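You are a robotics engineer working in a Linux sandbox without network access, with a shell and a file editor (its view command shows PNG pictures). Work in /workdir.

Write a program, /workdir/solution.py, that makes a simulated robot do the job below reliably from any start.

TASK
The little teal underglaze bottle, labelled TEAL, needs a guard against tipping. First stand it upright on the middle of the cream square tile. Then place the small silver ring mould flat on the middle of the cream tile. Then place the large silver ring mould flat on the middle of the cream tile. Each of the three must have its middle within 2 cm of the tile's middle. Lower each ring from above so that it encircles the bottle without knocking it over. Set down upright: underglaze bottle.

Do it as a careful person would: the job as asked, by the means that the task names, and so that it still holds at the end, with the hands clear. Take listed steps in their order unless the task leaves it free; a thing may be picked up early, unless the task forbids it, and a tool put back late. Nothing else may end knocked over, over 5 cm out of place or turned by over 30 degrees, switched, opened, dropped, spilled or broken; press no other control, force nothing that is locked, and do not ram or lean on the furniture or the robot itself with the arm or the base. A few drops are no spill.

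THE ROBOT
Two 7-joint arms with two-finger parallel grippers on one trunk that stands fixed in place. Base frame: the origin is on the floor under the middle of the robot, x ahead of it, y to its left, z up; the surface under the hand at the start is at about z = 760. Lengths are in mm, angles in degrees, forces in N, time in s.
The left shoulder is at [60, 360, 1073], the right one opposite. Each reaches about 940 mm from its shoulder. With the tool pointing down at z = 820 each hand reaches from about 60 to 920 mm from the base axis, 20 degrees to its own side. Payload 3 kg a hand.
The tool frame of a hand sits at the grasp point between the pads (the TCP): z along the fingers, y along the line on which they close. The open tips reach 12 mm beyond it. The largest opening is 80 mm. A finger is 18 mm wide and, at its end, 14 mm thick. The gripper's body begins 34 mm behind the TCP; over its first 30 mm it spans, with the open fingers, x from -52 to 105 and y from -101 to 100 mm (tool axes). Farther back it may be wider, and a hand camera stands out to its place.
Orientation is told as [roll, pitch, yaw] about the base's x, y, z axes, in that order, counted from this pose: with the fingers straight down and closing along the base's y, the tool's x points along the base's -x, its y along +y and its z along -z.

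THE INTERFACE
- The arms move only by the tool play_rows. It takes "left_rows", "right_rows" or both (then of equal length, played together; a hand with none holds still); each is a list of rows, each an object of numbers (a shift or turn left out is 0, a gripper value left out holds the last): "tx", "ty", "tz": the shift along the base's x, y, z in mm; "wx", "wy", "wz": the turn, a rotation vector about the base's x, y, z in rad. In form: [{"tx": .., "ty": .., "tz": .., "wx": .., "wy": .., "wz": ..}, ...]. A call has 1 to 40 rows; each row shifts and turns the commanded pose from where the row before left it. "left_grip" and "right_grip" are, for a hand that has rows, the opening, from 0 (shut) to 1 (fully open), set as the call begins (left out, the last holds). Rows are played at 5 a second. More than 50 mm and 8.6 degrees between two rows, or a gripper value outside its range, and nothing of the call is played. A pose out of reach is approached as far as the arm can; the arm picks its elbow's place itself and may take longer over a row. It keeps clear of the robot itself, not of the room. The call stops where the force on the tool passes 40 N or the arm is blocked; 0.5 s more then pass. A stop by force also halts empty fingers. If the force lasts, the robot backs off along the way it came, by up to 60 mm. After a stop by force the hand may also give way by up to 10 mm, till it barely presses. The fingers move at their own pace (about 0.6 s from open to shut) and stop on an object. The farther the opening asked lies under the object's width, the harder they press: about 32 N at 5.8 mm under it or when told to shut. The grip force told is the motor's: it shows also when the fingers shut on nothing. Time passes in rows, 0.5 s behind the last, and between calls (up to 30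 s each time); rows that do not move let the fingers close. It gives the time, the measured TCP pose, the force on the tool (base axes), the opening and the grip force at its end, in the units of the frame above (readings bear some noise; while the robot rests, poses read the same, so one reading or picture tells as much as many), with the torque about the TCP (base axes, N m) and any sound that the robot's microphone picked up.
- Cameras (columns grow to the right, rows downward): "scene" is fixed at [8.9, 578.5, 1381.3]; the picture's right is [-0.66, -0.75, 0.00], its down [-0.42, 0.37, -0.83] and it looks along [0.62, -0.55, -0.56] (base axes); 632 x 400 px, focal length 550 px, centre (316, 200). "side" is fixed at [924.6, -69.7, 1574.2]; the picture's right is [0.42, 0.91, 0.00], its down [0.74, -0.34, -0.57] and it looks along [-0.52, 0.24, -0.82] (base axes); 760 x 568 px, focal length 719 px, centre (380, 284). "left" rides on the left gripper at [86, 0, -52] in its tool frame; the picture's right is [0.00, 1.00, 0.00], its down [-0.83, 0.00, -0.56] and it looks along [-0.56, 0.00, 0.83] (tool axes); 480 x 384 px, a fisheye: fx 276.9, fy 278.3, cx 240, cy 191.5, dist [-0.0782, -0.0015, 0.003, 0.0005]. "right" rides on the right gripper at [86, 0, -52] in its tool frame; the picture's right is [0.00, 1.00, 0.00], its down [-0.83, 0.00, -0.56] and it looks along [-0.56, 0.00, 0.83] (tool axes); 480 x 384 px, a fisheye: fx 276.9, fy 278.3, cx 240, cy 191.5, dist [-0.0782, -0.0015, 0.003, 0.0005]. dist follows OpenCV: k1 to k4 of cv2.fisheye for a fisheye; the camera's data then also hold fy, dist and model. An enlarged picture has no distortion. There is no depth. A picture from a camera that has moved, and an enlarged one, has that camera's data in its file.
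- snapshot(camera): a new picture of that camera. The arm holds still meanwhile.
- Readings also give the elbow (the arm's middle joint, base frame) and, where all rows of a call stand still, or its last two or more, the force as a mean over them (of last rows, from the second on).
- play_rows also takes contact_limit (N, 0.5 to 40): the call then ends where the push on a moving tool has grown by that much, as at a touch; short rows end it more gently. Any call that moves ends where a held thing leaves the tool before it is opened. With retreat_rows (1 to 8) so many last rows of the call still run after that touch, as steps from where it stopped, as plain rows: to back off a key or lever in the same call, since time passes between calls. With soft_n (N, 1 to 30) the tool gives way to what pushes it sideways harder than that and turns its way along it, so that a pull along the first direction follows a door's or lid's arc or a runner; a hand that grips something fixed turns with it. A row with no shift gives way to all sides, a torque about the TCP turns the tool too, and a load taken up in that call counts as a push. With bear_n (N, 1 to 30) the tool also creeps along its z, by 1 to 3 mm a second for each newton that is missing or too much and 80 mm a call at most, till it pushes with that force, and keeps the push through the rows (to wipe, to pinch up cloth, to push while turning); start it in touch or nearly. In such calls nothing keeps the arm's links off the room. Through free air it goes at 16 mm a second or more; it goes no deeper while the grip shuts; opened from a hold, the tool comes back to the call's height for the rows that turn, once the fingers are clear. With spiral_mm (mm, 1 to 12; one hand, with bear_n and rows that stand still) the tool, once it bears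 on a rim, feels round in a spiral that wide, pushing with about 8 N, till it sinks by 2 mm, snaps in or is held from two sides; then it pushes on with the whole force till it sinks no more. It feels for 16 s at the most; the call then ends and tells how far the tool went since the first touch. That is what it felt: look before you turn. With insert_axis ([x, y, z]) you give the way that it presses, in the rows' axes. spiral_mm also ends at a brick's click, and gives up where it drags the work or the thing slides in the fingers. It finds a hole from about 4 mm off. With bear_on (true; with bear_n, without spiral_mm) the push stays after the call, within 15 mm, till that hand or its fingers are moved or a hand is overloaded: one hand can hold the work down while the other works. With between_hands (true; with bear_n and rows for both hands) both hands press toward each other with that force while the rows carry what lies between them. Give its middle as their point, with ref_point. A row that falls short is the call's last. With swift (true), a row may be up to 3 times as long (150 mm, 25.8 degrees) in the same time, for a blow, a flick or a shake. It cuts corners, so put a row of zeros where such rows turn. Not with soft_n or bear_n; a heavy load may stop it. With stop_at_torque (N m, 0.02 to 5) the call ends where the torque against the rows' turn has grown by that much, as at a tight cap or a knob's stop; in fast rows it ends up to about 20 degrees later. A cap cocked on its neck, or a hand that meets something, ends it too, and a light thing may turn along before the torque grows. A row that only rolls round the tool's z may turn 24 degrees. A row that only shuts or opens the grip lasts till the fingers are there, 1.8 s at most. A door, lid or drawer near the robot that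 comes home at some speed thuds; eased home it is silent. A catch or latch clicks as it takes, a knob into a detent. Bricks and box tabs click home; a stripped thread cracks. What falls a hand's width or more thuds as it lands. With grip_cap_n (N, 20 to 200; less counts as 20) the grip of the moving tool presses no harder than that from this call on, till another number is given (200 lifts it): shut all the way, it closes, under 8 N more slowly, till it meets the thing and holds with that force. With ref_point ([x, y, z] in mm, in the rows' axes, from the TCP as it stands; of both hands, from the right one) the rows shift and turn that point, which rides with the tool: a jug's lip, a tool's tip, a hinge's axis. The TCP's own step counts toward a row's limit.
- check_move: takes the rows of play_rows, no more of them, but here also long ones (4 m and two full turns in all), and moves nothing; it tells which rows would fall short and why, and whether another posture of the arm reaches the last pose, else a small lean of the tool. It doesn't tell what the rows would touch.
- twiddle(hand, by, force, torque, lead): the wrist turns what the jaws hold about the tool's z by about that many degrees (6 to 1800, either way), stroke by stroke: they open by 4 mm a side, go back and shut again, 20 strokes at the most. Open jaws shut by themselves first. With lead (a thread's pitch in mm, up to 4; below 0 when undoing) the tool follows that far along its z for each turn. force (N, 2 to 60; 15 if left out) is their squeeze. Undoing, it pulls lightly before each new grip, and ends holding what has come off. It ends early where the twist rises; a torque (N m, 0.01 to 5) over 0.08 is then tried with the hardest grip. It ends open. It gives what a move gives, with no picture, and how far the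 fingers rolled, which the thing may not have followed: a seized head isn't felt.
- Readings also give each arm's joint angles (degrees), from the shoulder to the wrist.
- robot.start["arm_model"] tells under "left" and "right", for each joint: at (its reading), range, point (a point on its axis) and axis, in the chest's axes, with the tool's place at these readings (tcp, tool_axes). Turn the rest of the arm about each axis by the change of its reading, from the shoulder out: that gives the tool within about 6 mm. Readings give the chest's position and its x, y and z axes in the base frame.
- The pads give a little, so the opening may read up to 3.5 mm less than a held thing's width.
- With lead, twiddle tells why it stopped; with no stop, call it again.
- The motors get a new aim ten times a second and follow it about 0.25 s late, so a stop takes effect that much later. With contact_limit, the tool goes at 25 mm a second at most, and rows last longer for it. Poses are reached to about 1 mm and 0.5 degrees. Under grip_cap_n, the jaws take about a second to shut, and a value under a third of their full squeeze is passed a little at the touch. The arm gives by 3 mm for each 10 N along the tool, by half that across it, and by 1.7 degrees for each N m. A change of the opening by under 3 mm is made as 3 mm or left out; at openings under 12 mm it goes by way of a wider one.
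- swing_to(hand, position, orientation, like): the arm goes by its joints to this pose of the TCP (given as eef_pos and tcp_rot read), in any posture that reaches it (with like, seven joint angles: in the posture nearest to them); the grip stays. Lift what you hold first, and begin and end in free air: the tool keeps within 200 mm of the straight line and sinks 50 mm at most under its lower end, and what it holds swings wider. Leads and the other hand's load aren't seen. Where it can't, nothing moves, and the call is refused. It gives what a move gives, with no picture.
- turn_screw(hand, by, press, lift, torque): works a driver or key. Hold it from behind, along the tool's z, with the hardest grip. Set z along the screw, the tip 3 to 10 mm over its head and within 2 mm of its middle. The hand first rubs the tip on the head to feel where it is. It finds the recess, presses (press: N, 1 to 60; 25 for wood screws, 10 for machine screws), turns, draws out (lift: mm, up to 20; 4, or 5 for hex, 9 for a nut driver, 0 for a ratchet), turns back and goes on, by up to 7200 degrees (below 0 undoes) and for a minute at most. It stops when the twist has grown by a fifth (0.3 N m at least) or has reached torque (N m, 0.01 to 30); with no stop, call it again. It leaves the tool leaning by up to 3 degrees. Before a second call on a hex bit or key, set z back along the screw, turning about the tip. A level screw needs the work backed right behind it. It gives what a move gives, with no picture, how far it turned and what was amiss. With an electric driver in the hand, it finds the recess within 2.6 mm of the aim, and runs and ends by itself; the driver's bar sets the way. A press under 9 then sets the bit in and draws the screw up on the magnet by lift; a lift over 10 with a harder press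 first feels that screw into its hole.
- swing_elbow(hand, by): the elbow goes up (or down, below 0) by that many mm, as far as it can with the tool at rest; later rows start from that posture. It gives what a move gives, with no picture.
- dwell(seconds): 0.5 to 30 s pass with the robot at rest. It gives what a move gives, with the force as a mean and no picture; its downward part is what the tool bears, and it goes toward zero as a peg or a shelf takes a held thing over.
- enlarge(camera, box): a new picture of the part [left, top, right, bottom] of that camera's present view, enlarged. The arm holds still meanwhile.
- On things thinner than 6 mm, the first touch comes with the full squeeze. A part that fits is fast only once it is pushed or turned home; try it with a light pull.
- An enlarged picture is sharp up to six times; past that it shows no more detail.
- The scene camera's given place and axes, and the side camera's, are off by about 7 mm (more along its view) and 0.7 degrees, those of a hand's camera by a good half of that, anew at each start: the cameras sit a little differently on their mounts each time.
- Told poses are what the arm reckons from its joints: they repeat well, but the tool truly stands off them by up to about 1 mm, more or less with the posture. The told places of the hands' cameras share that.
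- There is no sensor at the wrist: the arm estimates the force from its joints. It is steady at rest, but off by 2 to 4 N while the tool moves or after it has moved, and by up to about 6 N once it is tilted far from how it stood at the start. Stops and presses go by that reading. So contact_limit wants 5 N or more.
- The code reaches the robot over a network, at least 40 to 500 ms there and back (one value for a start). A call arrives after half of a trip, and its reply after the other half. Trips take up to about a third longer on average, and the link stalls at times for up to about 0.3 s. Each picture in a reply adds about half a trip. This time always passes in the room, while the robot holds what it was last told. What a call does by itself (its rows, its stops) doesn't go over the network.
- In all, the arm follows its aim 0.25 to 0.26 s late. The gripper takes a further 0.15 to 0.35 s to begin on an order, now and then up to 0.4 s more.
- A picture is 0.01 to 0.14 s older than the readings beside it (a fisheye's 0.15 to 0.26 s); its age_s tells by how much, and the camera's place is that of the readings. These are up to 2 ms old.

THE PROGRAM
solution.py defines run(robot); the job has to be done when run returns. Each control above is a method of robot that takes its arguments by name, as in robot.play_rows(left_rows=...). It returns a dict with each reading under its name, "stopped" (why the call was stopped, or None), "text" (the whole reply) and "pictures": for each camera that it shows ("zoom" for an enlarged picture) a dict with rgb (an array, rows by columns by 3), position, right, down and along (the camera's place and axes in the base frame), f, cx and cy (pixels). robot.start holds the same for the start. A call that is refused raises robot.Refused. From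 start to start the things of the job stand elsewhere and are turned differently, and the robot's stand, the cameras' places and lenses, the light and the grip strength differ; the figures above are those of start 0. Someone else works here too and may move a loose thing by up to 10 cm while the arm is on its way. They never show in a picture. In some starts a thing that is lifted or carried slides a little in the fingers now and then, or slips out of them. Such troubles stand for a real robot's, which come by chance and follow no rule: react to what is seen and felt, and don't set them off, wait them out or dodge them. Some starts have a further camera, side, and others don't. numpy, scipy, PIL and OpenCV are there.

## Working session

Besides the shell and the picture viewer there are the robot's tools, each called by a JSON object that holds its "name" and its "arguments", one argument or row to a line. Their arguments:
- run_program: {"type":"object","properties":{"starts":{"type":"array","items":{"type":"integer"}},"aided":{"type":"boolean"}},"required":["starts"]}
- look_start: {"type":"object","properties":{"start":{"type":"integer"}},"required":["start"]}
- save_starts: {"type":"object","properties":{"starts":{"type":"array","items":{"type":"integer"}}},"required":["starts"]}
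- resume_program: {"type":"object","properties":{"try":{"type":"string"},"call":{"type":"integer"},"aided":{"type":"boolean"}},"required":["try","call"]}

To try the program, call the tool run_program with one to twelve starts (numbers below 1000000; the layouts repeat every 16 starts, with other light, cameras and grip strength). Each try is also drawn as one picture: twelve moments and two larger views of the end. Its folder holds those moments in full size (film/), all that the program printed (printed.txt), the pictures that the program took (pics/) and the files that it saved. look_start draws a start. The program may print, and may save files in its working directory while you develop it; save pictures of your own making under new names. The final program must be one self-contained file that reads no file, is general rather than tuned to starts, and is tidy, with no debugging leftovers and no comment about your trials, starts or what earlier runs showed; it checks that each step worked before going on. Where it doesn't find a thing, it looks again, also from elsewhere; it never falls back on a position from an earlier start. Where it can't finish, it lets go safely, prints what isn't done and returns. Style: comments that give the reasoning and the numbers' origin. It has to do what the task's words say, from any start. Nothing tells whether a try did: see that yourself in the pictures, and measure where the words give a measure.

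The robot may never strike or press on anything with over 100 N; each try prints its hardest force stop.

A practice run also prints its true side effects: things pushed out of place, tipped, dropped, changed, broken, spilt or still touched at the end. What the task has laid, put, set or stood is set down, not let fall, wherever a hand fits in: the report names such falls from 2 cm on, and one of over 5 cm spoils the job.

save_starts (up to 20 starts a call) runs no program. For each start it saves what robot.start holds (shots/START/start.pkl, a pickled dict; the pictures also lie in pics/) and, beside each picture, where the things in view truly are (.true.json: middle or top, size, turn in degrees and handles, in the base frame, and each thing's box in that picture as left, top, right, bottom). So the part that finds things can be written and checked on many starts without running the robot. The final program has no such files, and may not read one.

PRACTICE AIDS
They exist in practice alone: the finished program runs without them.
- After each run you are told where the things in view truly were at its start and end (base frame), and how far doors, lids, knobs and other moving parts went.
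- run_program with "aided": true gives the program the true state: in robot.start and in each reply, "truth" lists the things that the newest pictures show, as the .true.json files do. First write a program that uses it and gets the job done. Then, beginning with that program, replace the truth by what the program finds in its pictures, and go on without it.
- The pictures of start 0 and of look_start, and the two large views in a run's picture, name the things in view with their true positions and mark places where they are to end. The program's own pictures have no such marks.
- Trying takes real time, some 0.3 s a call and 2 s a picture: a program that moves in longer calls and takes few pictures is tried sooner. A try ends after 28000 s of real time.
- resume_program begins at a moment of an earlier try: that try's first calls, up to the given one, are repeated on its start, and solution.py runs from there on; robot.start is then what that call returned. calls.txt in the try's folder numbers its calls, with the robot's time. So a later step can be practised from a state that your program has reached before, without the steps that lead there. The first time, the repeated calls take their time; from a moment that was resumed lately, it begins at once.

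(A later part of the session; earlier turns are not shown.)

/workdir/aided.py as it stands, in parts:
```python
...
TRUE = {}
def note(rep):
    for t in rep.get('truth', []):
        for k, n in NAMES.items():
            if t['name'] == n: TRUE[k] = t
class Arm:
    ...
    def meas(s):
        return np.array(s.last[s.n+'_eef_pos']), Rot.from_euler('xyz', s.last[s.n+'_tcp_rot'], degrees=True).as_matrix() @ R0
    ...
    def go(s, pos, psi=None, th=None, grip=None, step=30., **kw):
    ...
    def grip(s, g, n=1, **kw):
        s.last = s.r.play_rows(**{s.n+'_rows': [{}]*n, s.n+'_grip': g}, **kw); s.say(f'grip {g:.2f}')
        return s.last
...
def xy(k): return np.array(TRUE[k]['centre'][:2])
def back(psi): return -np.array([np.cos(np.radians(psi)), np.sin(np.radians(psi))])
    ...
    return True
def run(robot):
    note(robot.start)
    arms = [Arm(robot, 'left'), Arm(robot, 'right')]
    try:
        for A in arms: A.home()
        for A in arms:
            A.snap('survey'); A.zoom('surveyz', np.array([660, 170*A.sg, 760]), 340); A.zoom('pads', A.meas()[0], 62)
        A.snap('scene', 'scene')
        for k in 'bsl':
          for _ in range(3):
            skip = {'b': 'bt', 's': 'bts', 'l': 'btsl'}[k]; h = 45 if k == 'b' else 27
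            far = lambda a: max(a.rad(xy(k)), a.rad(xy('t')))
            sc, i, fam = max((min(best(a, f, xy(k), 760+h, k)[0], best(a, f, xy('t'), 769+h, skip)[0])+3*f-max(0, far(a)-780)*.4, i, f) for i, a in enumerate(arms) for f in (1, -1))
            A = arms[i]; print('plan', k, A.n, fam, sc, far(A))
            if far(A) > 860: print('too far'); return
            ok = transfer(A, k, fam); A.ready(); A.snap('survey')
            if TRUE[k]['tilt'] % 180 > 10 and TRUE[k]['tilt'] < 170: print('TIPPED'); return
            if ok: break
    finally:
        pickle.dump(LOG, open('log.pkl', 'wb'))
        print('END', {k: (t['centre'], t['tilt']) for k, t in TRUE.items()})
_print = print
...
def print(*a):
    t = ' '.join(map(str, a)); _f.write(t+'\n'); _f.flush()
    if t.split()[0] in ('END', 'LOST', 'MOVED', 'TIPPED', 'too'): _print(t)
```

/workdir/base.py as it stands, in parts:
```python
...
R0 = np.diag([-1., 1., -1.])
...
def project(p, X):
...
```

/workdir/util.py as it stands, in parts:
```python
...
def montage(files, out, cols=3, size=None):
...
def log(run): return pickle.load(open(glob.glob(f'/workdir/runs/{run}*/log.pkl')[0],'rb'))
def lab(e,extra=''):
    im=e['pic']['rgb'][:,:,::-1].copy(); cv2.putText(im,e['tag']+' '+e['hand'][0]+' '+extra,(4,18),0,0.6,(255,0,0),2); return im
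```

```bash
cd /workdir; cat > short.py <<'E'
import sys,re,glob
f=glob.glob(f'runs/{sys.argv[1]}/full.txt')[0]
for l in open(f).read().split('\n')[int(sys.argv[2]):int(sys.argv[3])]:
    l=re.sub(r' err \[[^\]]*\] \[[^\]]*\]','',l); l=re.sub(r' q \[[^\]]*\]','',l); l=re.sub(r'\.0\b','',l); l=re.sub(r"[\[\]\(\)',{}]",'',l); l=re.sub(r' +',' ',l)
    print(l[:130])
E
python3 short.py 005_start4 9 36; echo; python3 short.py 005_start3 9 32; echo;  python3 short.py 005_start6 9 62
```

```text
plan b left 1 38 695.2553487748224
clear 35
 12.1 l go 592.9 101.6 920. 18 F 0.3 0.6 0.2 w 80 0 
 b_far b: 650 120 798 0 s: 569 -238 776 0 t: 656 2 764 0 l: 558 200 776 0
 b_farz b: 650 120 798 0 s: 569 -238 776 0 t: 656 2 764 0 l: 558 200 776 0
 14 l go 645.2 118.5 850. 18 F 0.5 0.1 1.1 w 80 0 
 b_hover b: 650 120 798 0 s: 569 -238 776 0 t: 656 2 764 0 l: 558 200 776 0
 16.8 l go 645.2 118.5 805. 18 F 0.6 0.1 2.5 w 80 0 
 19 l grip 0.00 F 0.6 0.2 2.3 w 33.5 34.6 
 21.1 l go 645.2 118.5 850. 18 F 0.7 -0.4 3.7 w 28.4 34.3 
 b_lift b: 650 124 799 5 s: 569 -238 776 0 t: 656 2 764 0 l: 558 200 776 0
clear 35
 23.1 l go 572. -11.3 850. 9 F 2.1 0.8 3.8 w 28.4 34 
 b_near b: 577 -7 799 5 s: 569 -238 776 0 t: 658 -1 764 0 l: 558 200 776 0
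 b_nearz b: 577 -7 799 5 s: 569 -238 776 0 t: 658 -1 764 0 l: 558 200 776 0
MOVED goal
in hand -38.6139763 -3.55292108 34.66017291 5
 25.1 l go 652.3 -5.5 850. 9 F 0.7 0.6 0.8 w 28.3 33.7 
 b_over b: 645 -4 800 20 s: 569 -238 776 0 t: 700 -7 764 0 l: 558 200 776 0
 26.6 l go 652.3 -5.5 811. 9 F 0.6 0.2 0.5 w 28.3 34 stopped in row 2 left hand: the force on the tool changed by as much as was a
 b_down b: 644 -4 800 21 s: 569 -238 776 0 t: 700 -7 764 0 l: 558 200 776 0
 28.8 l grip 1.00 F 0.7 0.2 0.4 w 80 0 
 30.5 l go 637.6 -7.5 894.6 9 F 1.5 0.4 -0.2 w 80 0.2 
 31.6 l go 598.7 -10.4 920. 9 F 1.5 -0.9 0.5 w 80 0.1 
 b_check b: 630 -3 798 0 s: 569 -238 776 0 t: 700 -7 764 0 l: 558 200 776 0
 33.1 l go 598.7 -10.4 950. 9 F 1 -0.6 0.1 w 80 0 
 35.8 l go 480. 220. 1080. 10 F 0.2 -1.4 0.4 w 80 0.1 

plan b right 1 38 690.2897942168927
clear 35
 11.2 r go 540. 71.5 920. -1 F 0.8 -1.2 2.1 w 79.9 0.1 
 b_far b: 600 70 798 0 s: 622 -303 776 0 t: 596 -62 764 0 l: 626 287 776 0
 b_farz b: 600 70 798 0 s: 622 -303 776 0 t: 596 -62 764 0 l: 626 287 776 0
 12.6 r go 595. 70.1 850. -1 F 2.9 0.2 -0.4 w 79.9 0.1 
 b_hover b: 600 70 798 0 s: 622 -303 776 0 t: 596 -62 764 0 l: 626 287 776 0
 15.1 r go 595. 70.1 805. -1 F 2.5 1.4 2.3 w 79.9 0.1 
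 16.6 r grip 0.00 F 2.7 1.5 2.2 w 34.3 30.5 
 17.8 r go 595. 70.1 850. -1 F 2.8 -0.8 -2.6 w 34.3 30.2 
 b_lift b: 600 70 843 0 s: 622 -303 776 0 t: 596 -62 764 0 l: 626 287 776 0
clear 35
 19.5 r go 512.5 -45.9 850. -11 F 5.3 0.5 0.2 w 34.3 29.8 
 b_near b: 518 -47 843 0 s: 622 -303 776 0 t: 596 -62 764 0 l: 626 287 776 0
 b_nearz b: 517 -47 843 0 s: 622 -303 776 0 t: 596 -62 764 0 l: 626 287 776 0
in hand -3.58918591 0.22137967 7.62684309 0
 20.9 r go 591.9 -61. 850. -11 F 3.3 0.5 1.2 w 34.3 29.7 
 b_over b: 597 -62 843 0 s: 622 -303 776 0 t: 596 -62 764 0 l: 626 287 776 0
 23.5 r go 591.9 -61. 811. -11 F 2.1 -0.6 1.7 w 34.3 29.6 stopped in row 8 right hand: the force on the tool changed by as much as
 b_down b: 597 -62 807 0 s: 622 -303 776 0 t: 596 -62 764 0 l: 626 287 776 0
 25 r grip 1.00 F 2 -0.9 1.9 w 79.9 0 
 26.6 r go 577.3 -58.1 859.3 -11 F 3 -1 -0.7 w 79.9 0.1 
 27.7 r go 537.1 -50.6 920. -11 F 2.9 0.6 -1.4 w 79.9 0.1 

plan b left 1 38 754.9648998463439
clear 35
 12.3 l go 590.9 9.5 920. 10 F -0.4 0.9 -2.1 w 79.9 0.2 
 b_far b: 650 20 798 0 s: 556 -389 776 0 t: 646 -116 764 0 l: 564 108 776 0
 b_farz b: 650 20 798 0 s: 556 -389 776 0 t: 646 -116 764 0 l: 564 108 776 0
 14.1 l go 645.1 19.1 850. 10 F -0.9 0.7 -0.2 w 79.9 0 
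 b_hover b: 650 20 798 0 s: 556 -389 776 0 t: 646 -116 764 0 l: 564 108 776 0
 16.8 l go 645.1 19.1 805. 10 F -0.2 0.5 0.2 w 79.9 0.1 
 18.2 l grip 0.00 F 0.2 0.8 -0.8 w 33.8 37.4 
 19.5 l go 645.1 19.1 850. 10 F 0.6 0.5 -3.2 w 33.5 37.6 
 b_lift b: 650 21 842 1 s: 556 -389 776 0 t: 646 -116 764 0 l: 564 108 776 0
clear 35
 21.6 l go 561. -117.4 850. 1 F 0.2 1 -2.1 w 33.5 37.2 
 b_near b: 567 -117 842 1 s: 556 -389 776 0 t: 646 -116 764 0 l: 564 108 776 0
 b_nearz b: 567 -117 842 1 s: 556 -389 776 0 t: 646 -116 764 0 l: 564 108 776 0
in hand -3.52668969 -0.19702752 9.43364405 1
 23.4 l go 640.3 -116.3 850. 1 F -0.7 0.5 -2.3 w 33.5 36.8 
 b_over b: 647 -115 840 1 s: 556 -389 776 0 t: 646 -116 764 0 l: 564 108 776 0
 26.1 l go 640.3 -116.3 811. 1 F 0.2 -1 -0.5 w 33.5 37.5 stopped in row 8 left hand: the force on the tool changed by as much as w
 b_down b: 647 -116 807 1 s: 556 -389 776 0 t: 646 -116 764 0 l: 564 108 776 0
 28 l grip 1.00 F 0.3 -0.9 -0.6 w 79.9 0 
 29.7 l go 625.2 -116.8 862.3 1 F 1 -0.6 -1.7 w 79.9 0 
 30.9 l go 586. -117. 920. 1 F 1.1 0.8 -1.6 w 79.9 0 
 b_check b: 648 -108 807 0 s: 556 -389 776 0 t: 646 -116 764 0 l: 564 108 776 0
 34.1 l go 586. -117. 950. 1 F 0.8 0.8 -1.5 w 79.9 0.1 
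 35 l go 480. 220. 1080. 10 F 0.9 1.1 -1 w 79.9 0.1 
 survey b: 648 -108 807 0 s: 556 -389 776 0 t: 646 -116 764 0 l: 564 108 776 0
plan s right 1 38 634.7692494127296
clear 35
 36.2 r go 512.4 -347.8 920. -43 F 0.3 1.7 -2.2 w 79.9 0.1 
 s_far b: 648 -108 807 0 s: 556 -389 776 0 t: 646 -116 764 0 l: 564 108 776 0
 s_farz b: 648 -108 807 0 s: 556 -389 776 0 t: 646 -116 764 0 l: 564 108 776 0
 37.5 r go 552.4 -385.6 832. -43 F 0.2 1.7 -2.3 w 79.9 0 
 s_hover b: 648 -108 807 0 s: 556 -389 776 0 t: 646 -116 764 0 l: 564 108 776 0
 38.6 r go 552.4 -385.6 787. -43 F 0.2 1.8 -2.3 w 79.9 0 
 40.1 r grip 0.00 F 0.2 1.7 -2.4 w 0 28.8 
 42.2 r go 552.4 -385.6 892. -43 F -2.2 1.2 -0.6 w 0 28.2 
 s_lift b: 648 -108 807 0 s: 556 -389 776 0 t: 646 -116 764 0 l: 564 108 776 0
LOST
 43.9 r grip 1.00 F -2.2 1.2 -0.9 w 79.9 0.1 
 45 r go 552.4 -385.6 950. -43 F -1.9 1.5 0.1 w 79.9 0 
 47.2 r go 480. -220. 1080. -10 F 0.6 0.4 -2.2 w 79.9 0 
 survey b: 648 -108 807 0 s: 556 -389 776 0 t: 646 -116 764 0 l: 564 108 776 0
plan s right 1 38 634.7692494127296
clear 35
 49.8 r go 512.4 -347.8 920. -43 F 0.3 1.7 -0.4 w 79.9 0 
 s_far b: 648 -108 807 0 s: 556 -389 776 0 t: 646 -116 764 0 l: 564 108 776 0
 s_farz b: 648 -108 807 0 s: 556 -389 776 0 t: 646 -116 764 0 l: 564 108 776 0
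 51.8 r go 552.4 -385.6 832. -43 F -1.9 0.4 -0.2 w 79.9 0.1 
 s_hover b: 648 -108 807 0 s: 556 -389 776 0 t: 646 -116 764 0 l: 564 108 776 0
 54.5 r go 552.4 -385.6 787. -43 F -0.8 0.6 0.3 w 79.9 0 
 56 r grip 0.00 F -1 0.7 0 w 0 28.4 
 58.1 r go 552.4 -385.6 892. -43 F -1.3 1.5 -0.9 w 0 28.3 
```

```bash
cd /workdir; python3 -c "
from util import *
L=log('005_start6')
ims=[lab(e) for e in L if e['tag'] in('s_hover','s_lift','b_down','b_check')][:4]
L=log('005_start3')
ims+=[lab(e) for e in L if e['tag'] in('b_down','b_check')][:2]
L=log('005_start4')
ims+=[lab(e) for e in L if e['tag'] in('b_lift','b_over')][:2]
montage(ims,'viz/a.png',4,(360,360))
"; grep -n "r go \[ 552\|r grip" runs/005_start6/full.txt | head -5 | cut -c1-200
```

```text
42:  37.5 r go [ 552.4 -385.6  832. ] -43 err [-72.7 165.7 247.9] [ 6.8 13.6 33.1] F [0.2, 1.7, -2.3] w 79.9 0.0 q [  23  -30   -4  158  -52   26 -108]  []
44:  38.6 r go [ 552.4 -385.6  787. ] -43 err [-72.6 165.7 292.9] [ 6.8 13.6 33.1] F [0.2, 1.8, -2.3] w 79.9 0.0 q [  23  -30   -4  158  -52   26 -108]  []
45:  40.1 r grip 0.00 err [-72.7 165.7 292.9] [ 6.8 13.6 33.1] F [0.2, 1.7, -2.4] w 0.0 28.8 q [  23  -30   -4  158  -52   26 -108]  []
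46:  42.2 r go [ 552.4 -385.6  892. ] -43 err [-73.4 165.6 293.4] [ 6.8 13.7 33.1] F [-2.2, 1.2, -0.6] w 0.0 28.2 q [  30  -38   -6  149  -40   42 -122]  []
49:  43.9 r grip 1.00 err [-73.3 165.6 293.2] [ 6.8 13.6 33.1] F [-2.2, 1.2, -0.9] w 79.9 0.1 q [  30  -38   -6  149  -40   41 -122]  []
```

View /workdir/viz/a.png

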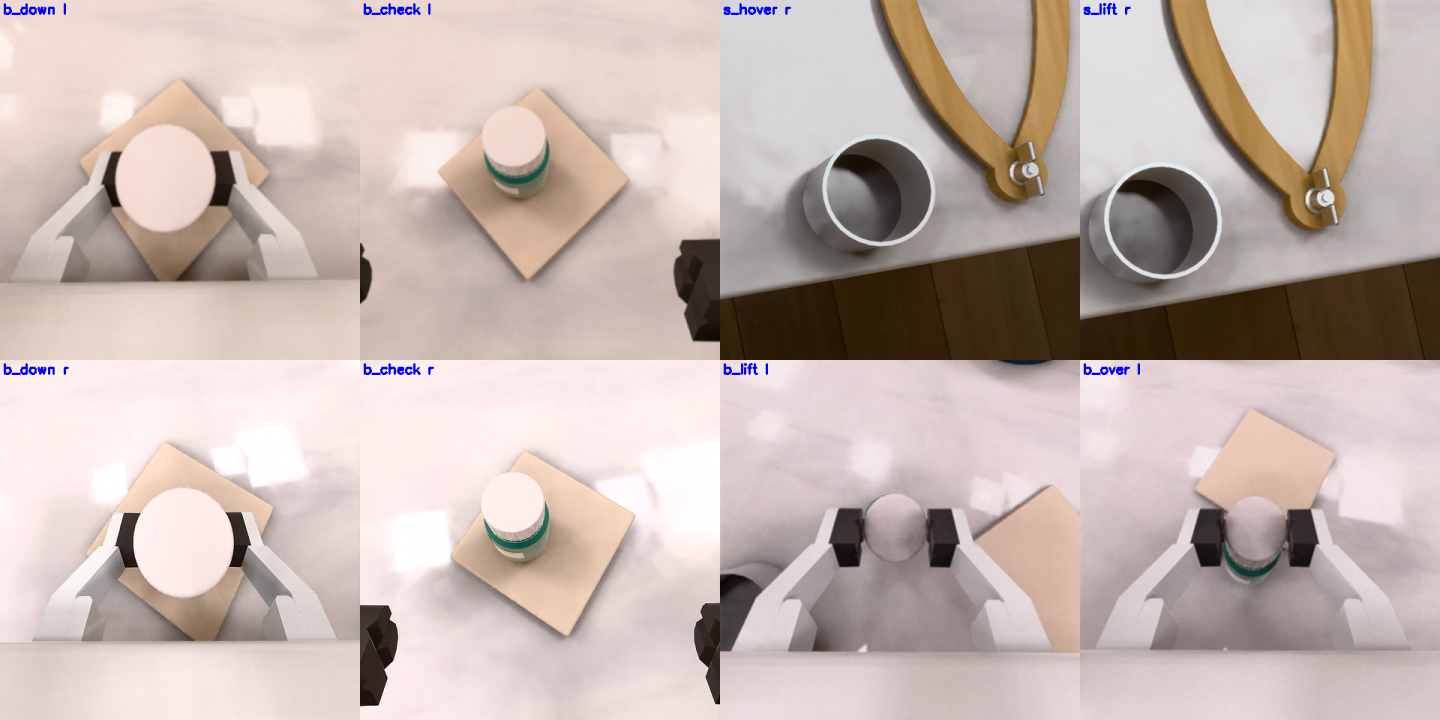

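```bash
cd /workdir; sed -n 20,30p runs/005_start3/calls.txt; sed -n 30,36p runs/005_start6/calls.txt; python3 - <<'E'
s=open('aided.py').read()
s=s[:s.index("def run(robot):")]+'''
def run(robot):
    note(robot.start)
    A = Arm(robot, 'right'); A.psi, A.th = -11., 55.
    def look(tag):
        r = robot.snapshot(camera='scene'); note(r); print(tag, TRUE['b']['centre'], TRUE['b']['tilt'], TRUE['b']['yaw'])
    look('down')
    A.grip(1.); look('open'); robot.dwell(seconds=1); look('wait')
    for i in range(3):
        A.go(A.pos+np.r_[back(A.psi)*5, 15], step=10); look('up')
'''
open('solution.py','w').write(s)
E
```

```text
20 19.6 s snapshot
21 19.7 s enlarge
22 20.9 s play_rows
23 21.0 s enlarge
24 23.5 s play_rows
25 23.6 s enlarge
26 25.0 s play_rows
27 26.6 s play_rows
28 27.7 s play_rows
29 27.8 s enlarge
30 28.6 s play_rows
30 34.1 s play_rows
31 35.0 s play_rows
32 35.2 s snapshot
33 36.2 s play_rows
34 36.3 s snapshot
35 36.6 s enlarge
36 37.5 s play_rows
```

{"name": "resume_program", "arguments": {
  "try": "runs/005_start3",
  "call": 25,
  "aided": true
}}

```text
start 3: the program ran to its end; ended at 30 s after 11 calls; force stops 0; side effects: none; picture: runs/006_start3/film.png
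truly, at the start (base frame, mm): underglaze bottle middle [600.0, 70.0, 798.0], turned 180.0 degrees; bisque tile face top [596.0, -62.0, 769.0], turned 133.0 degrees; small ring mould middle [622.0, -303.0, 776.0], turned -73.0 degrees; bisque tile middle [596.0, -62.0, 764.0], turned 137.0 degrees; large ring mould middle [626.0, 287.0, 776.0], turned -101.0 degrees; bottle cap middle [600.0, 70.0, 829.0], turned 180.0 degrees; calliper wing nut middle [505.0, -420.0, 774.0], turned to 0.0 degrees (shut 0.0, open 180.0); calliper leg middle [579.0, -397.0, 766.0], turned to 0.0 degrees (shut 0.0, open 60.0); wooden callipers middle [593.0, -438.0, 769.0], turned 180.0 degrees; stirring stick middle [829.0, 220.0, 853.0], turned -177.0 degrees; glaze brush middle [821.0, 230.0, 854.0], turned -174.0 degrees; glaze jar lid middle [830.0, 370.0, 844.0], turned -90.0 degrees; brush beaker middle [850.0, 230.0, 808.0], turned 180.0 degrees; glaze jar middle [830.0, 370.0, 804.0], turned -90.0 degrees; wine glass middle [770.0, -510.0, 857.0], turned 180.0 degrees; banding wheel top middle [860.0, 10.0, 817.0], turned to 0.0 degrees (shut 0.0, open 360.0)
truly, at the end (base frame, mm): underglaze bottle middle [597.0, -55.0, 807.0], turned 168.0 degrees; bisque tile face top [596.0, -62.0, 769.0], turned 133.0 degrees; small ring mould middle [622.0, -303.0, 776.0], turned -73.0 degrees; bisque tile middle [596.0, -62.0, 764.0], turned 137.0 degrees; large ring mould middle [626.0, 287.0, 776.0], turned -101.0 degrees; bottle cap middle [597.0, -55.0, 838.0], turned 168.0 degrees; banding wheel top middle [860.0, 10.0, 817.0], turned to 0.0 degrees (shut 0.0, open 360.0); banding wheel middle [860.0, 10.0, 781.0], turned 180.0 degrees; unfired clay bowl middle [870.0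, -200.0, 787.0], turned 180.0 degrees; calliper leg middle [579.0, -397.0, 766.0], turned to 0.0 degrees (shut 0.0, open 60.0); stirring stick middle [829.0, 220.0, 853.0], turned -177.0 degrees; calliper wing nut middle [505.0, -420.0, 774.0], turned to 0.0 degrees (shut 0.0, open 180.0); glaze brush middle [821.0, 230.0, 854.0], turned -174.0 degrees; wooden callipers middle [593.0, -438.0, 769.0], turned 180.0 degrees; brush beaker middle [850.0, 230.0, 808.0], turned 180.0 degrees; tapered wooden rib middle [974.0, 91.0, 772.0], turned -163.0 degrees
truly, parts that move: calliper wing nut turns from 0 (shut) to 180 (open) degrees: 0 at the start, 0 to 0 on the way, 0 at the end; calliper leg turns from 0 (shut) to 60 (open) degrees: 0 at the start, 0 to 0 on the way, 0 at the end; banding wheel top turns from 0 (shut) to 360 (open) degrees: 0 at the start, 0 to 0 on the way, 0 at the end
down [597.0, -62.0, 807.0] 0 171.0
  25.1 r grip 1.00 err [ 0.  -0.1 -0.1] [0. 0. 0.] F [1.9, -1.0, 1.6] w 79.9 0.0 q [  25   32   10  121 -114   44  -33]  []
open [597.0, -55.0, 807.0] 0 168.0
wait [597.0, -55.0, 807.0] 0 168.0
  27.9 r go [587.1 -59.7 829. ] -11 err [-0.4 -0.4  0.4] [-0.1  0.   0.2] F [1.9, -0.1, -0.7] w 79.9 0.1 q [  25   30   11  123 -113   43  -35]  []
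up [597.0, -55.0, 807.0] 0 168.0
  28.9 r go [582.2 -58.8 844. ] -11 err [-0.4 -0.6  0.2] [-0.1  0.   0.2] F [2.4, -0.2, 0.5] w 79.9 0.0 q [  25   27   11  124 -112   43  -36]  []
up [597.0, -55.0, 807.0] 0 168.0
  30.0 r go [577.3 -57.8 859. ] -11 err [-1.  -0.2  0.8] [-0.1  0.   0.2] F [3.8, 0.2, 1.6] w 79.9 0.1 q [  25   25   11  126 -110   43  -37]  []
up [597.0, -55.0, 807.0] 0 168.0
```

```bash
cd /workdir; python3 - <<'E'
s=open('aided.py').read()
s=s[:s.index("def run(robot):")]+'''
def run(robot):
    note(robot.start)
    A = Arm(robot, 'right'); A.psi, A.th = -11., 55.
    def look(tag):
        r = robot.snapshot(camera='scene'); note(r); _print(tag, TRUE['b']['centre'], TRUE['b']['tilt'], TRUE['b']['yaw'], 'w', A.last['right_gripper_width'], end=' | ')
    def again():
        A.go([*(xy('b')+back(A.psi)*5), 814], step=5); A.grip(0.); A.go(A.pos+[0,0,20], step=10); A.go([591.9,-61,834]); A.go([591.9,-61,811], step=5, contact_limit=5); _print(); look('down')
    look('down')
    for k in range(2):
        for w in (38, 42, 50, 80): A.grip(w/80); look('step')
        again()
        A.go(A.pos+[0,0,1]); A.grip(1.); look('unloaded')
        again()
        A.grip(44/80); look('44'); A.grip(44/80, n=5); look('wait');  A.grip(1.); look('80')
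        again()
        A.grip(1.); look('full')
        again()
'''
open('solution.py','w').write(s)
E
```

```text
(no output)
```

{"name": "resume_program", "arguments": {
  "try": "runs/005_start3",
  "call": 25,
  "aided": true
}}

```text
start 3: the program crashed; ended at 24 s after 1 calls; force stops 0; side effects: underglaze teal is still touched; picture: runs/007_start3/film.png
truly, at the start (base frame, mm): underglaze bottle middle [600.0, 70.0, 798.0], turned 180.0 degrees; bisque tile face top [596.0, -62.0, 769.0], turned 133.0 degrees; small ring mould middle [622.0, -303.0, 776.0], turned -73.0 degrees; bisque tile middle [596.0, -62.0, 764.0], turned 137.0 degrees; large ring mould middle [626.0, 287.0, 776.0], turned -101.0 degrees; bottle cap middle [600.0, 70.0, 829.0], turned 180.0 degrees; calliper wing nut middle [505.0, -420.0, 774.0], turned to 0.0 degrees (shut 0.0, open 180.0); calliper leg middle [579.0, -397.0, 766.0], turned to 0.0 degrees (shut 0.0, open 60.0); wooden callipers middle [593.0, -438.0, 769.0], turned 180.0 degrees; stirring stick middle [829.0, 220.0, 853.0], turned -177.0 degrees; glaze brush middle [821.0, 230.0, 854.0], turned -174.0 degrees; glaze jar lid middle [830.0, 370.0, 844.0], turned -90.0 degrees; brush beaker middle [850.0, 230.0, 808.0], turned 180.0 degrees; glaze jar middle [830.0, 370.0, 804.0], turned -90.0 degrees; wine glass middle [770.0, -510.0, 857.0], turned 180.0 degrees; banding wheel top middle [860.0, 10.0, 817.0], turned to 0.0 degrees (shut 0.0, open 360.0)
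truly, at the end (base frame, mm): underglaze bottle middle [597.0, -62.0, 807.0], turned 171.0 degrees; bisque tile face top [596.0, -62.0, 769.0], turned 133.0 degrees; small ring mould middle [622.0, -303.0, 776.0], turned -73.0 degrees; bisque tile middle [596.0, -62.0, 764.0], turned 137.0 degrees; large ring mould middle [626.0, 287.0, 776.0], turned -101.0 degrees; bottle cap middle [597.0, -62.0, 839.0], turned 171.0 degrees; banding wheel top middle [860.0, 10.0, 817.0], turned to 0.0 degrees (shut 0.0, open 360.0); banding wheel middle [860.0, 10.0, 781.0], turned 180.0 degrees; unfired clay bowl middle [870.0, -200.0, 787.0], turned 180.0 degrees; calliper leg middle [579.0, -397.0, 766.0], turned to 0.0 degrees (shut 0.0, open 60.0); stirring stick middle [829.0, 220.0, 853.0], turned -177.0 degrees; calliper wing nut middle [505.0, -420.0, 774.0], turned to 0.0 degrees (shut 0.0, open 180.0); glaze brush middle [821.0, 230.0, 854.0], turned -174.0 degrees; wooden callipers middle [593.0, -438.0, 769.0], turned 180.0 degrees; brush beaker middle [850.0, 230.0, 808.0], turned 180.0 degrees; tapered wooden rib middle [974.0, 91.0, 772.0], turned -163.0 degrees
truly, parts that move: calliper wing nut turns from 0 (shut) to 180 (open) degrees: 0 at the start, 0 to 0 on the way, 0 at the end; calliper leg turns from 0 (shut) to 60 (open) degrees: 0 at the start, 0 to 0 on the way, 0 at the end; banding wheel top turns from 0 (shut) to 360 (open) degrees: 0 at the start, 0 to 0 on the way, 0 at the end
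Traceback (most recent call last):
  File "solution.py", line 146, in run
    look('down')
    ~~~~^^^^^^^^
  File "solution.py", line 143, in look
    r = robot.snapshot(camera='scene'); note(r); _print(tag, TRUE['b']['centre'], TRUE['b']['tilt'], TRUE['b']['yaw'], 'w', A.last['right_gripper_width'], end=' | ')
                                                 ^^^^^^
NameError: name '_print' is not defined. Did you mean: 'print'?
```

```bash
cd /workdir; cat >> solution.py <<'E'
_print = print
def print(*a): pass
E
```

```text
(no output)
```

{"name": "resume_program", "arguments": {
  "try": "runs/005_start3",
  "call": 25,
  "aided": true
}}

```text
start 3: the program ran to its end; ended at 99 s after 87 calls; force stops 0; side effects: underglaze teal is still touched; picture: runs/008_start3/film.png
truly, at the start (base frame, mm): underglaze bottle middle [600.0, 70.0, 798.0], turned 180.0 degrees; bisque tile face top [596.0, -62.0, 769.0], turned 133.0 degrees; small ring mould middle [622.0, -303.0, 776.0], turned -73.0 degrees; bisque tile middle [596.0, -62.0, 764.0], turned 137.0 degrees; large ring mould middle [626.0, 287.0, 776.0], turned -101.0 degrees; bottle cap middle [600.0, 70.0, 829.0], turned 180.0 degrees; calliper wing nut middle [505.0, -420.0, 774.0], turned to 0.0 degrees (shut 0.0, open 180.0); calliper leg middle [579.0, -397.0, 766.0], turned to 0.0 degrees (shut 0.0, open 60.0); wooden callipers middle [593.0, -438.0, 769.0], turned 180.0 degrees; stirring stick middle [829.0, 220.0, 853.0], turned -177.0 degrees; glaze brush middle [821.0, 230.0, 854.0], turned -174.0 degrees; glaze jar lid middle [830.0, 370.0, 844.0], turned -90.0 degrees; brush beaker middle [850.0, 230.0, 808.0], turned 180.0 degrees; glaze jar middle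 [830.0, 370.0, 804.0], turned -90.0 degrees; wine glass middle [770.0, -510.0, 857.0], turned 180.0 degrees; banding wheel top middle [860.0, 10.0, 817.0], turned to 0.0 degrees (shut 0.0, open 360.0)
truly, at the end (base frame, mm): underglaze bottle middle [598.0, -62.0, 807.0], turned 170.0 degrees; bisque tile face top [596.0, -62.0, 769.0], turned 133.0 degrees; small ring mould middle [622.0, -303.0, 776.0], turned -73.0 degrees; bisque tile middle [596.0, -62.0, 764.0], turned 137.0 degrees; large ring mould middle [626.0, 287.0, 776.0], turned -101.0 degrees; bottle cap middle [598.0, -62.0, 838.0], turned 170.0 degrees; banding wheel top middle [860.0, 10.0, 817.0], turned to 0.0 degrees (shut 0.0, open 360.0); banding wheel middle [860.0, 10.0, 781.0], turned 180.0 degrees; unfired clay bowl middle [870.0, -200.0, 787.0], turned 180.0 degrees; calliper leg middle [579.0, -397.0, 766.0], turned to 0.0 degrees (shut 0.0, open 60.0); stirring stick middle [829.0, 220.0, 853.0], turned -177.0 degrees; calliper wing nut middle [505.0, -420.0, 774.0], turned to 0.0 degrees (shut 0.0, open 180.0); glaze brush middle [821.0, 230.0, 854.0], turned -174.0 degrees; wooden callipers middle [593.0, -438.0, 769.0], turned 180.0 degrees; brush beaker middle [850.0, 230.0, 808.0], turned 180.0 degrees; tapered wooden rib middle [974.0, 91.0, 772.0], turned -163.0 degrees
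truly, parts that move: calliper wing nut turns from 0 (shut) to 180 (open) degrees: 0 at the start, 0 to 0 on the way, 0 at the end; calliper leg turns from 0 (shut) to 60 (open) degrees: 0 at the start, 0 to 0 on the way, 0 at the end; banding wheel top turns from 0 (shut) to 360 (open) degrees: 0 at the start, 0 to 0 on the way, 0 at the end
down [597.0, -62.0, 807.0] 0 171.0 w 34.3 | step [597.0, -60.0, 807.0] 2 170.0 w 38.4 | step [597.0, -59.0, 807.0] 0 170.0 w 42.5 | step [597.0, -59.0, 807.0] 0 170.0 w 50.4 | step [597.0, -59.0, 807.0] 0 170.0 w 79.9 | 
down [597.0, -61.0, 807.0] 0 170.0 w 34.3 | unloaded [597.0, -61.0, 807.0] 0 169.0 w 79.9 | 
down [597.0, -63.0, 807.0] 0 169.0 w 34.3 | 44 [597.0, -63.0, 807.0] 0 169.0 w 44.4 | wait [597.0, -63.0, 807.0] 0 169.0 w 44.4 | 80 [597.0, -63.0, 807.0] 0 169.0 w 79.9 | 
down [597.0, -62.0, 807.0] 0 169.0 w 34.3 | full [596.0, -62.0, 807.0] 0 169.0 w 79.9 | 
down [597.0, -62.0, 807.0] 0 169.0 w 34.3 | step [597.0, -62.0, 807.0] 0 169.0 w 38.4 | step [597.0, -62.0, 807.0] 0 169.0 w 42.5 | step [597.0, -62.0, 807.0] 0 169.0 w 50.4 | step [597.0, -62.0, 807.0] 0 169.0 w 79.9 | 
down [598.0, -62.0, 807.0] 0 169.0 w 34.3 | unloaded [597.0, -62.0, 807.0] 0 169.0 w 79.9 | 
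down [597.0, -63.0, 807.0] 0 169.0 w 34.3 | 44 [597.0, -63.0, 807.0] 0 169.0 w 44.4 | wait [597.0, -63.0, 807.0] 0 169.0 w 44.4 | 80 [597.0, -63.0, 807.0] 0 169.0 w 79.9 | 
down [596.0, -62.0, 807.0] 0 170.0 w 34.6 | full [596.0, -62.0, 807.0] 0 170.0 w 79.4 | 
down [598.0, -62.0, 807.0] 0 170.0 w 34.3 |
```

```bash
cd /workdir; python3 - <<'E'
s=open('aided.py').read()
s=s[:s.index("def run(robot):")]+'''
def run(robot):
    A = Arm(robot, 'right'); A.psi, A.th = -10., 40.
    print(robot.start['left_joint angles'], robot.start['left_elbow'], robot.start['right_joint angles'], robot.start['right_elbow'])
    r = A.go([512.4,-347.8,920], -43, 55); print([l for l in r['text'].split('\\n') if not l.startswith(('left_','right_','chest'))], [k for k in r if '_' not in k])
    A.pos, A.R = A.meas(); A.psi, A.th = -10., 40.
    r = A.go([490,-300,1080]); print([l for l in r['text'].split('\\n') if not l.startswith(('left_','right_','chest'))])
'''
open('solution.py','w').write(s)
E
```

```text
(no output)
```

{"name": "resume_program", "arguments": {
  "try": "runs/005_start6",
  "call": 32
}}

```text
start 6: the program ran to its end; ended at 38 s after 2 calls; force stops 0; side effects: none; picture: runs/009_start6/film.png
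truly, at the start (base frame, mm): underglaze bottle middle [650.0, 20.0, 798.0], turned 180.0 degrees; bisque tile face top [646.0, -116.0, 769.0], turned -52.0 degrees; small ring mould middle [556.0, -389.0, 776.0], turned 57.0 degrees; bisque tile middle [646.0, -116.0, 764.0], turned -48.0 degrees; large ring mould middle [564.0, 108.0, 776.0], turned -27.0 degrees; bottle cap middle [650.0, 20.0, 829.0], turned 180.0 degrees; stirring stick middle [879.0, 170.0, 853.0], turned -177.0 degrees; glaze brush middle [871.0, 180.0, 854.0], turned -174.0 degrees; calliper wing nut middle [555.0, -470.0, 774.0], turned to 0.0 degrees (shut 0.0, open 180.0); glaze jar lid middle [880.0, 320.0, 844.0], turned -90.0 degrees; brush beaker middle [900.0, 180.0, 808.0], turned 180.0 degrees; calliper leg middle [629.0, -447.0, 766.0], turned to 0.0 degrees (shut 0.0, open 60.0); glaze jar middle [880.0, 320.0, 804.0], turned -90.0 degrees; wooden callipers middle [643.0, -488.0, 769.0], turned 180.0 degrees; banding wheel top middle [910.0, -40.0, 817.0], turned to 0.0 degrees (shut 0.0, open 360.0); banding wheel middle [910.0, -40.0, 781.0], turned 180.0 degrees
truly, at the end (base frame, mm): underglaze bottle middle [648.0, -108.0, 807.0], turned 171.0 degrees; bisque tile face top [646.0, -116.0, 769.0], turned -52.0 degrees; small ring mould middle [556.0, -389.0, 776.0], turned 57.0 degrees; bisque tile middle [646.0, -116.0, 764.0], turned -48.0 degrees; large ring mould middle [564.0, 108.0, 776.0], turned -27.0 degrees; bottle cap middle [648.0, -108.0, 838.0], turned 171.0 degrees; calliper wing nut middle [555.0, -470.0, 774.0], turned to 0.0 degrees (shut 0.0, open 180.0); banding wheel top middle [910.0, -40.0, 817.0], turned to 0.0 degrees (shut 0.0, open 360.0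); calliper leg middle [629.0, -447.0, 766.0], turned to 0.0 degrees (shut 0.0, open 60.0); banding wheel middle [910.0, -40.0, 781.0], turned 180.0 degrees; unfired clay bowl middle [920.0, -250.0, 787.0], turned 180.0 degrees; wooden callipers middle [643.0, -488.0, 769.0], turned 180.0 degrees; stirring stick middle [879.0, 170.0, 853.0], turned -177.0 degrees; glaze brush middle [871.0, 180.0, 854.0], turned -174.0 degrees
truly, parts that move: calliper wing nut turns from 0 (shut) to 180 (open) degrees: 0 at the start, 0 to 0 on the way, 0 at the end; calliper leg turns from 0 (shut) to 60 (open) degrees: 0 at the start, 0 to 0 on the way, 0 at the end; banding wheel top turns from 0 (shut) to 360 (open) degrees: 0 at the start, 0 to 0 on the way, 0 at the end
[-14.3, 81.6, 86.3, 111.2, -137.8, 91.9, -80.8] [383.8, 357.1, 1114.1] [22.9, -30.4, -3.8, 157.5, -52.5, 25.7, -108.1] [-20.1, -400.0, 1386.9]
  36.1 r go [ 512.4 -347.8  920. ] -43 err [-32.5 127.9 160. ] [ 6.7 13.6 32.7] F [0.3, 1.8, -2.2] w 79.9 0.1 q [  23  -30   -4  158  -52   26 -108]  []
['clock: 36.1', 'right hand out of reach, approached as far as the arm can: row 1 (row 1: the arm would meet the other arm; short by 8.0 mm and 1.0 degrees)', "right joints allow a turn about the tool's z of: [100.0, 0.0]"] ['stopped', 'text', 'clock', 'right hand out of reach, approached as far as the arm can', "right joints allow a turn about the tool's z of", 'chest position', 'chest axes', 'pictures']
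  37.4 r go [ 490. -300. 1080.] -10 err [-0.6  0.1  0. ] [0. 0. 0.] F [-0.5, 1.5, 0.0] w 79.9 0.0 q [  19  -33  -14  160  -55   21 -119]  []
['clock: 37.4', "right joints allow a turn about the tool's z of: [320.0, -100.0]"]
```

```bash
cd /workdir; python3 -c "
from util import *
from base import project, R0, Rot
ims=[]
for r in ('004','005_start3','005_start5','005_start6'):
  L=log(r)
  e=[e for e in L if e['tag']=='b_hover'][0]; p=e['pic']; h=e['hand']
  pos=np.array(e['read'][h+'_eef_pos']); R=Rot.from_euler('xyz',e['read'][h+'_tcp_rot'],degrees=True).as_matrix()@R0
  print(R.T@(p['position']-pos),R.T@p['along'],p['f'],p['cx'],p['cy'],p['rgb'].shape)
  for s in (-1,1):
    u=project(p,pos+R@[0,s*45,0]).astype(int)
    im=cv2.copyMakeBorder(p['rgb'][:,:,::-1],70,70,70,70,0)[u[1]:u[1]+140,u[0]:u[0]+140]
    im=(255*(im/255.)**.6).astype(np.uint8)
    ims.append(cv2.resize(im,None,fx=2.6,fy=2.6,interpolation=cv2.INTER_CUBIC))
montage(ims,'viz/a.png',4)
"
```

```text
[ 87.05796423   0.38686512 -52.47800681] [-0.56291446  0.0015617   0.82652029] 372.6 235.7 66.6 (480, 480, 3)
[ 86.83885605   0.83212486 -52.74694918] [-0.56146413  0.00234558  0.82743608] 372.6 239.5 67.1 (480, 480, 3)
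[ 86.25176225   0.81195054 -53.1195279 ] [-5.61724387e-01  2.82013209e-04  8.27312712e-01] 374.5 237.9 65.8 (480, 480, 3)
[ 87.2262648    0.66117156 -51.88797145] [-0.56333958  0.00156763  0.82626007] 374.8 238.8 66.1 (480, 480, 3)
```

View /workdir/viz/a.png

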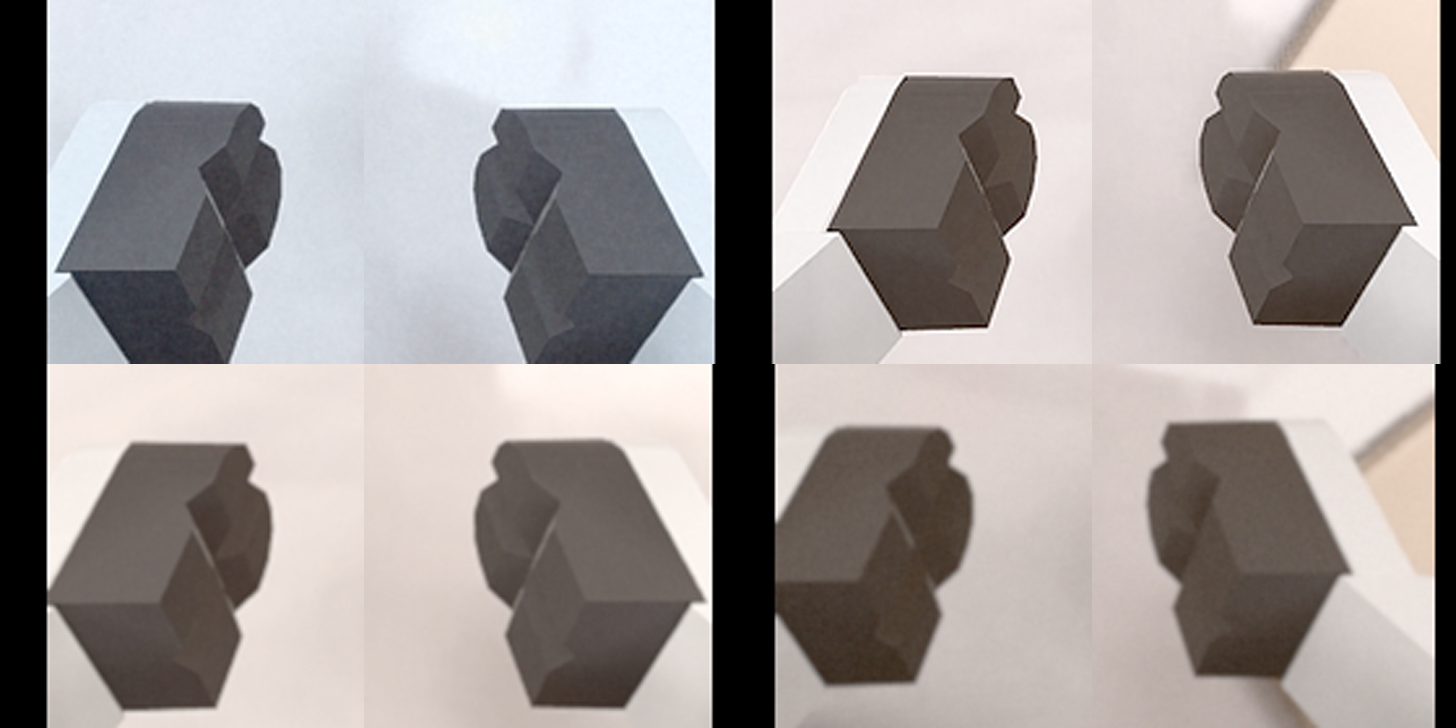

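```bash
cd /workdir; python3 -c "
from util import *
ims=[]
for s in range(1,7):
  L=log(f'005_start{s}')
  ims+=[lab(e,str(s)) for e in L[:5] if e['tag'] in('survey','surveyz')]
montage(ims,'viz/a.png',6,(320,320))
"
```

```text
(no output)
```

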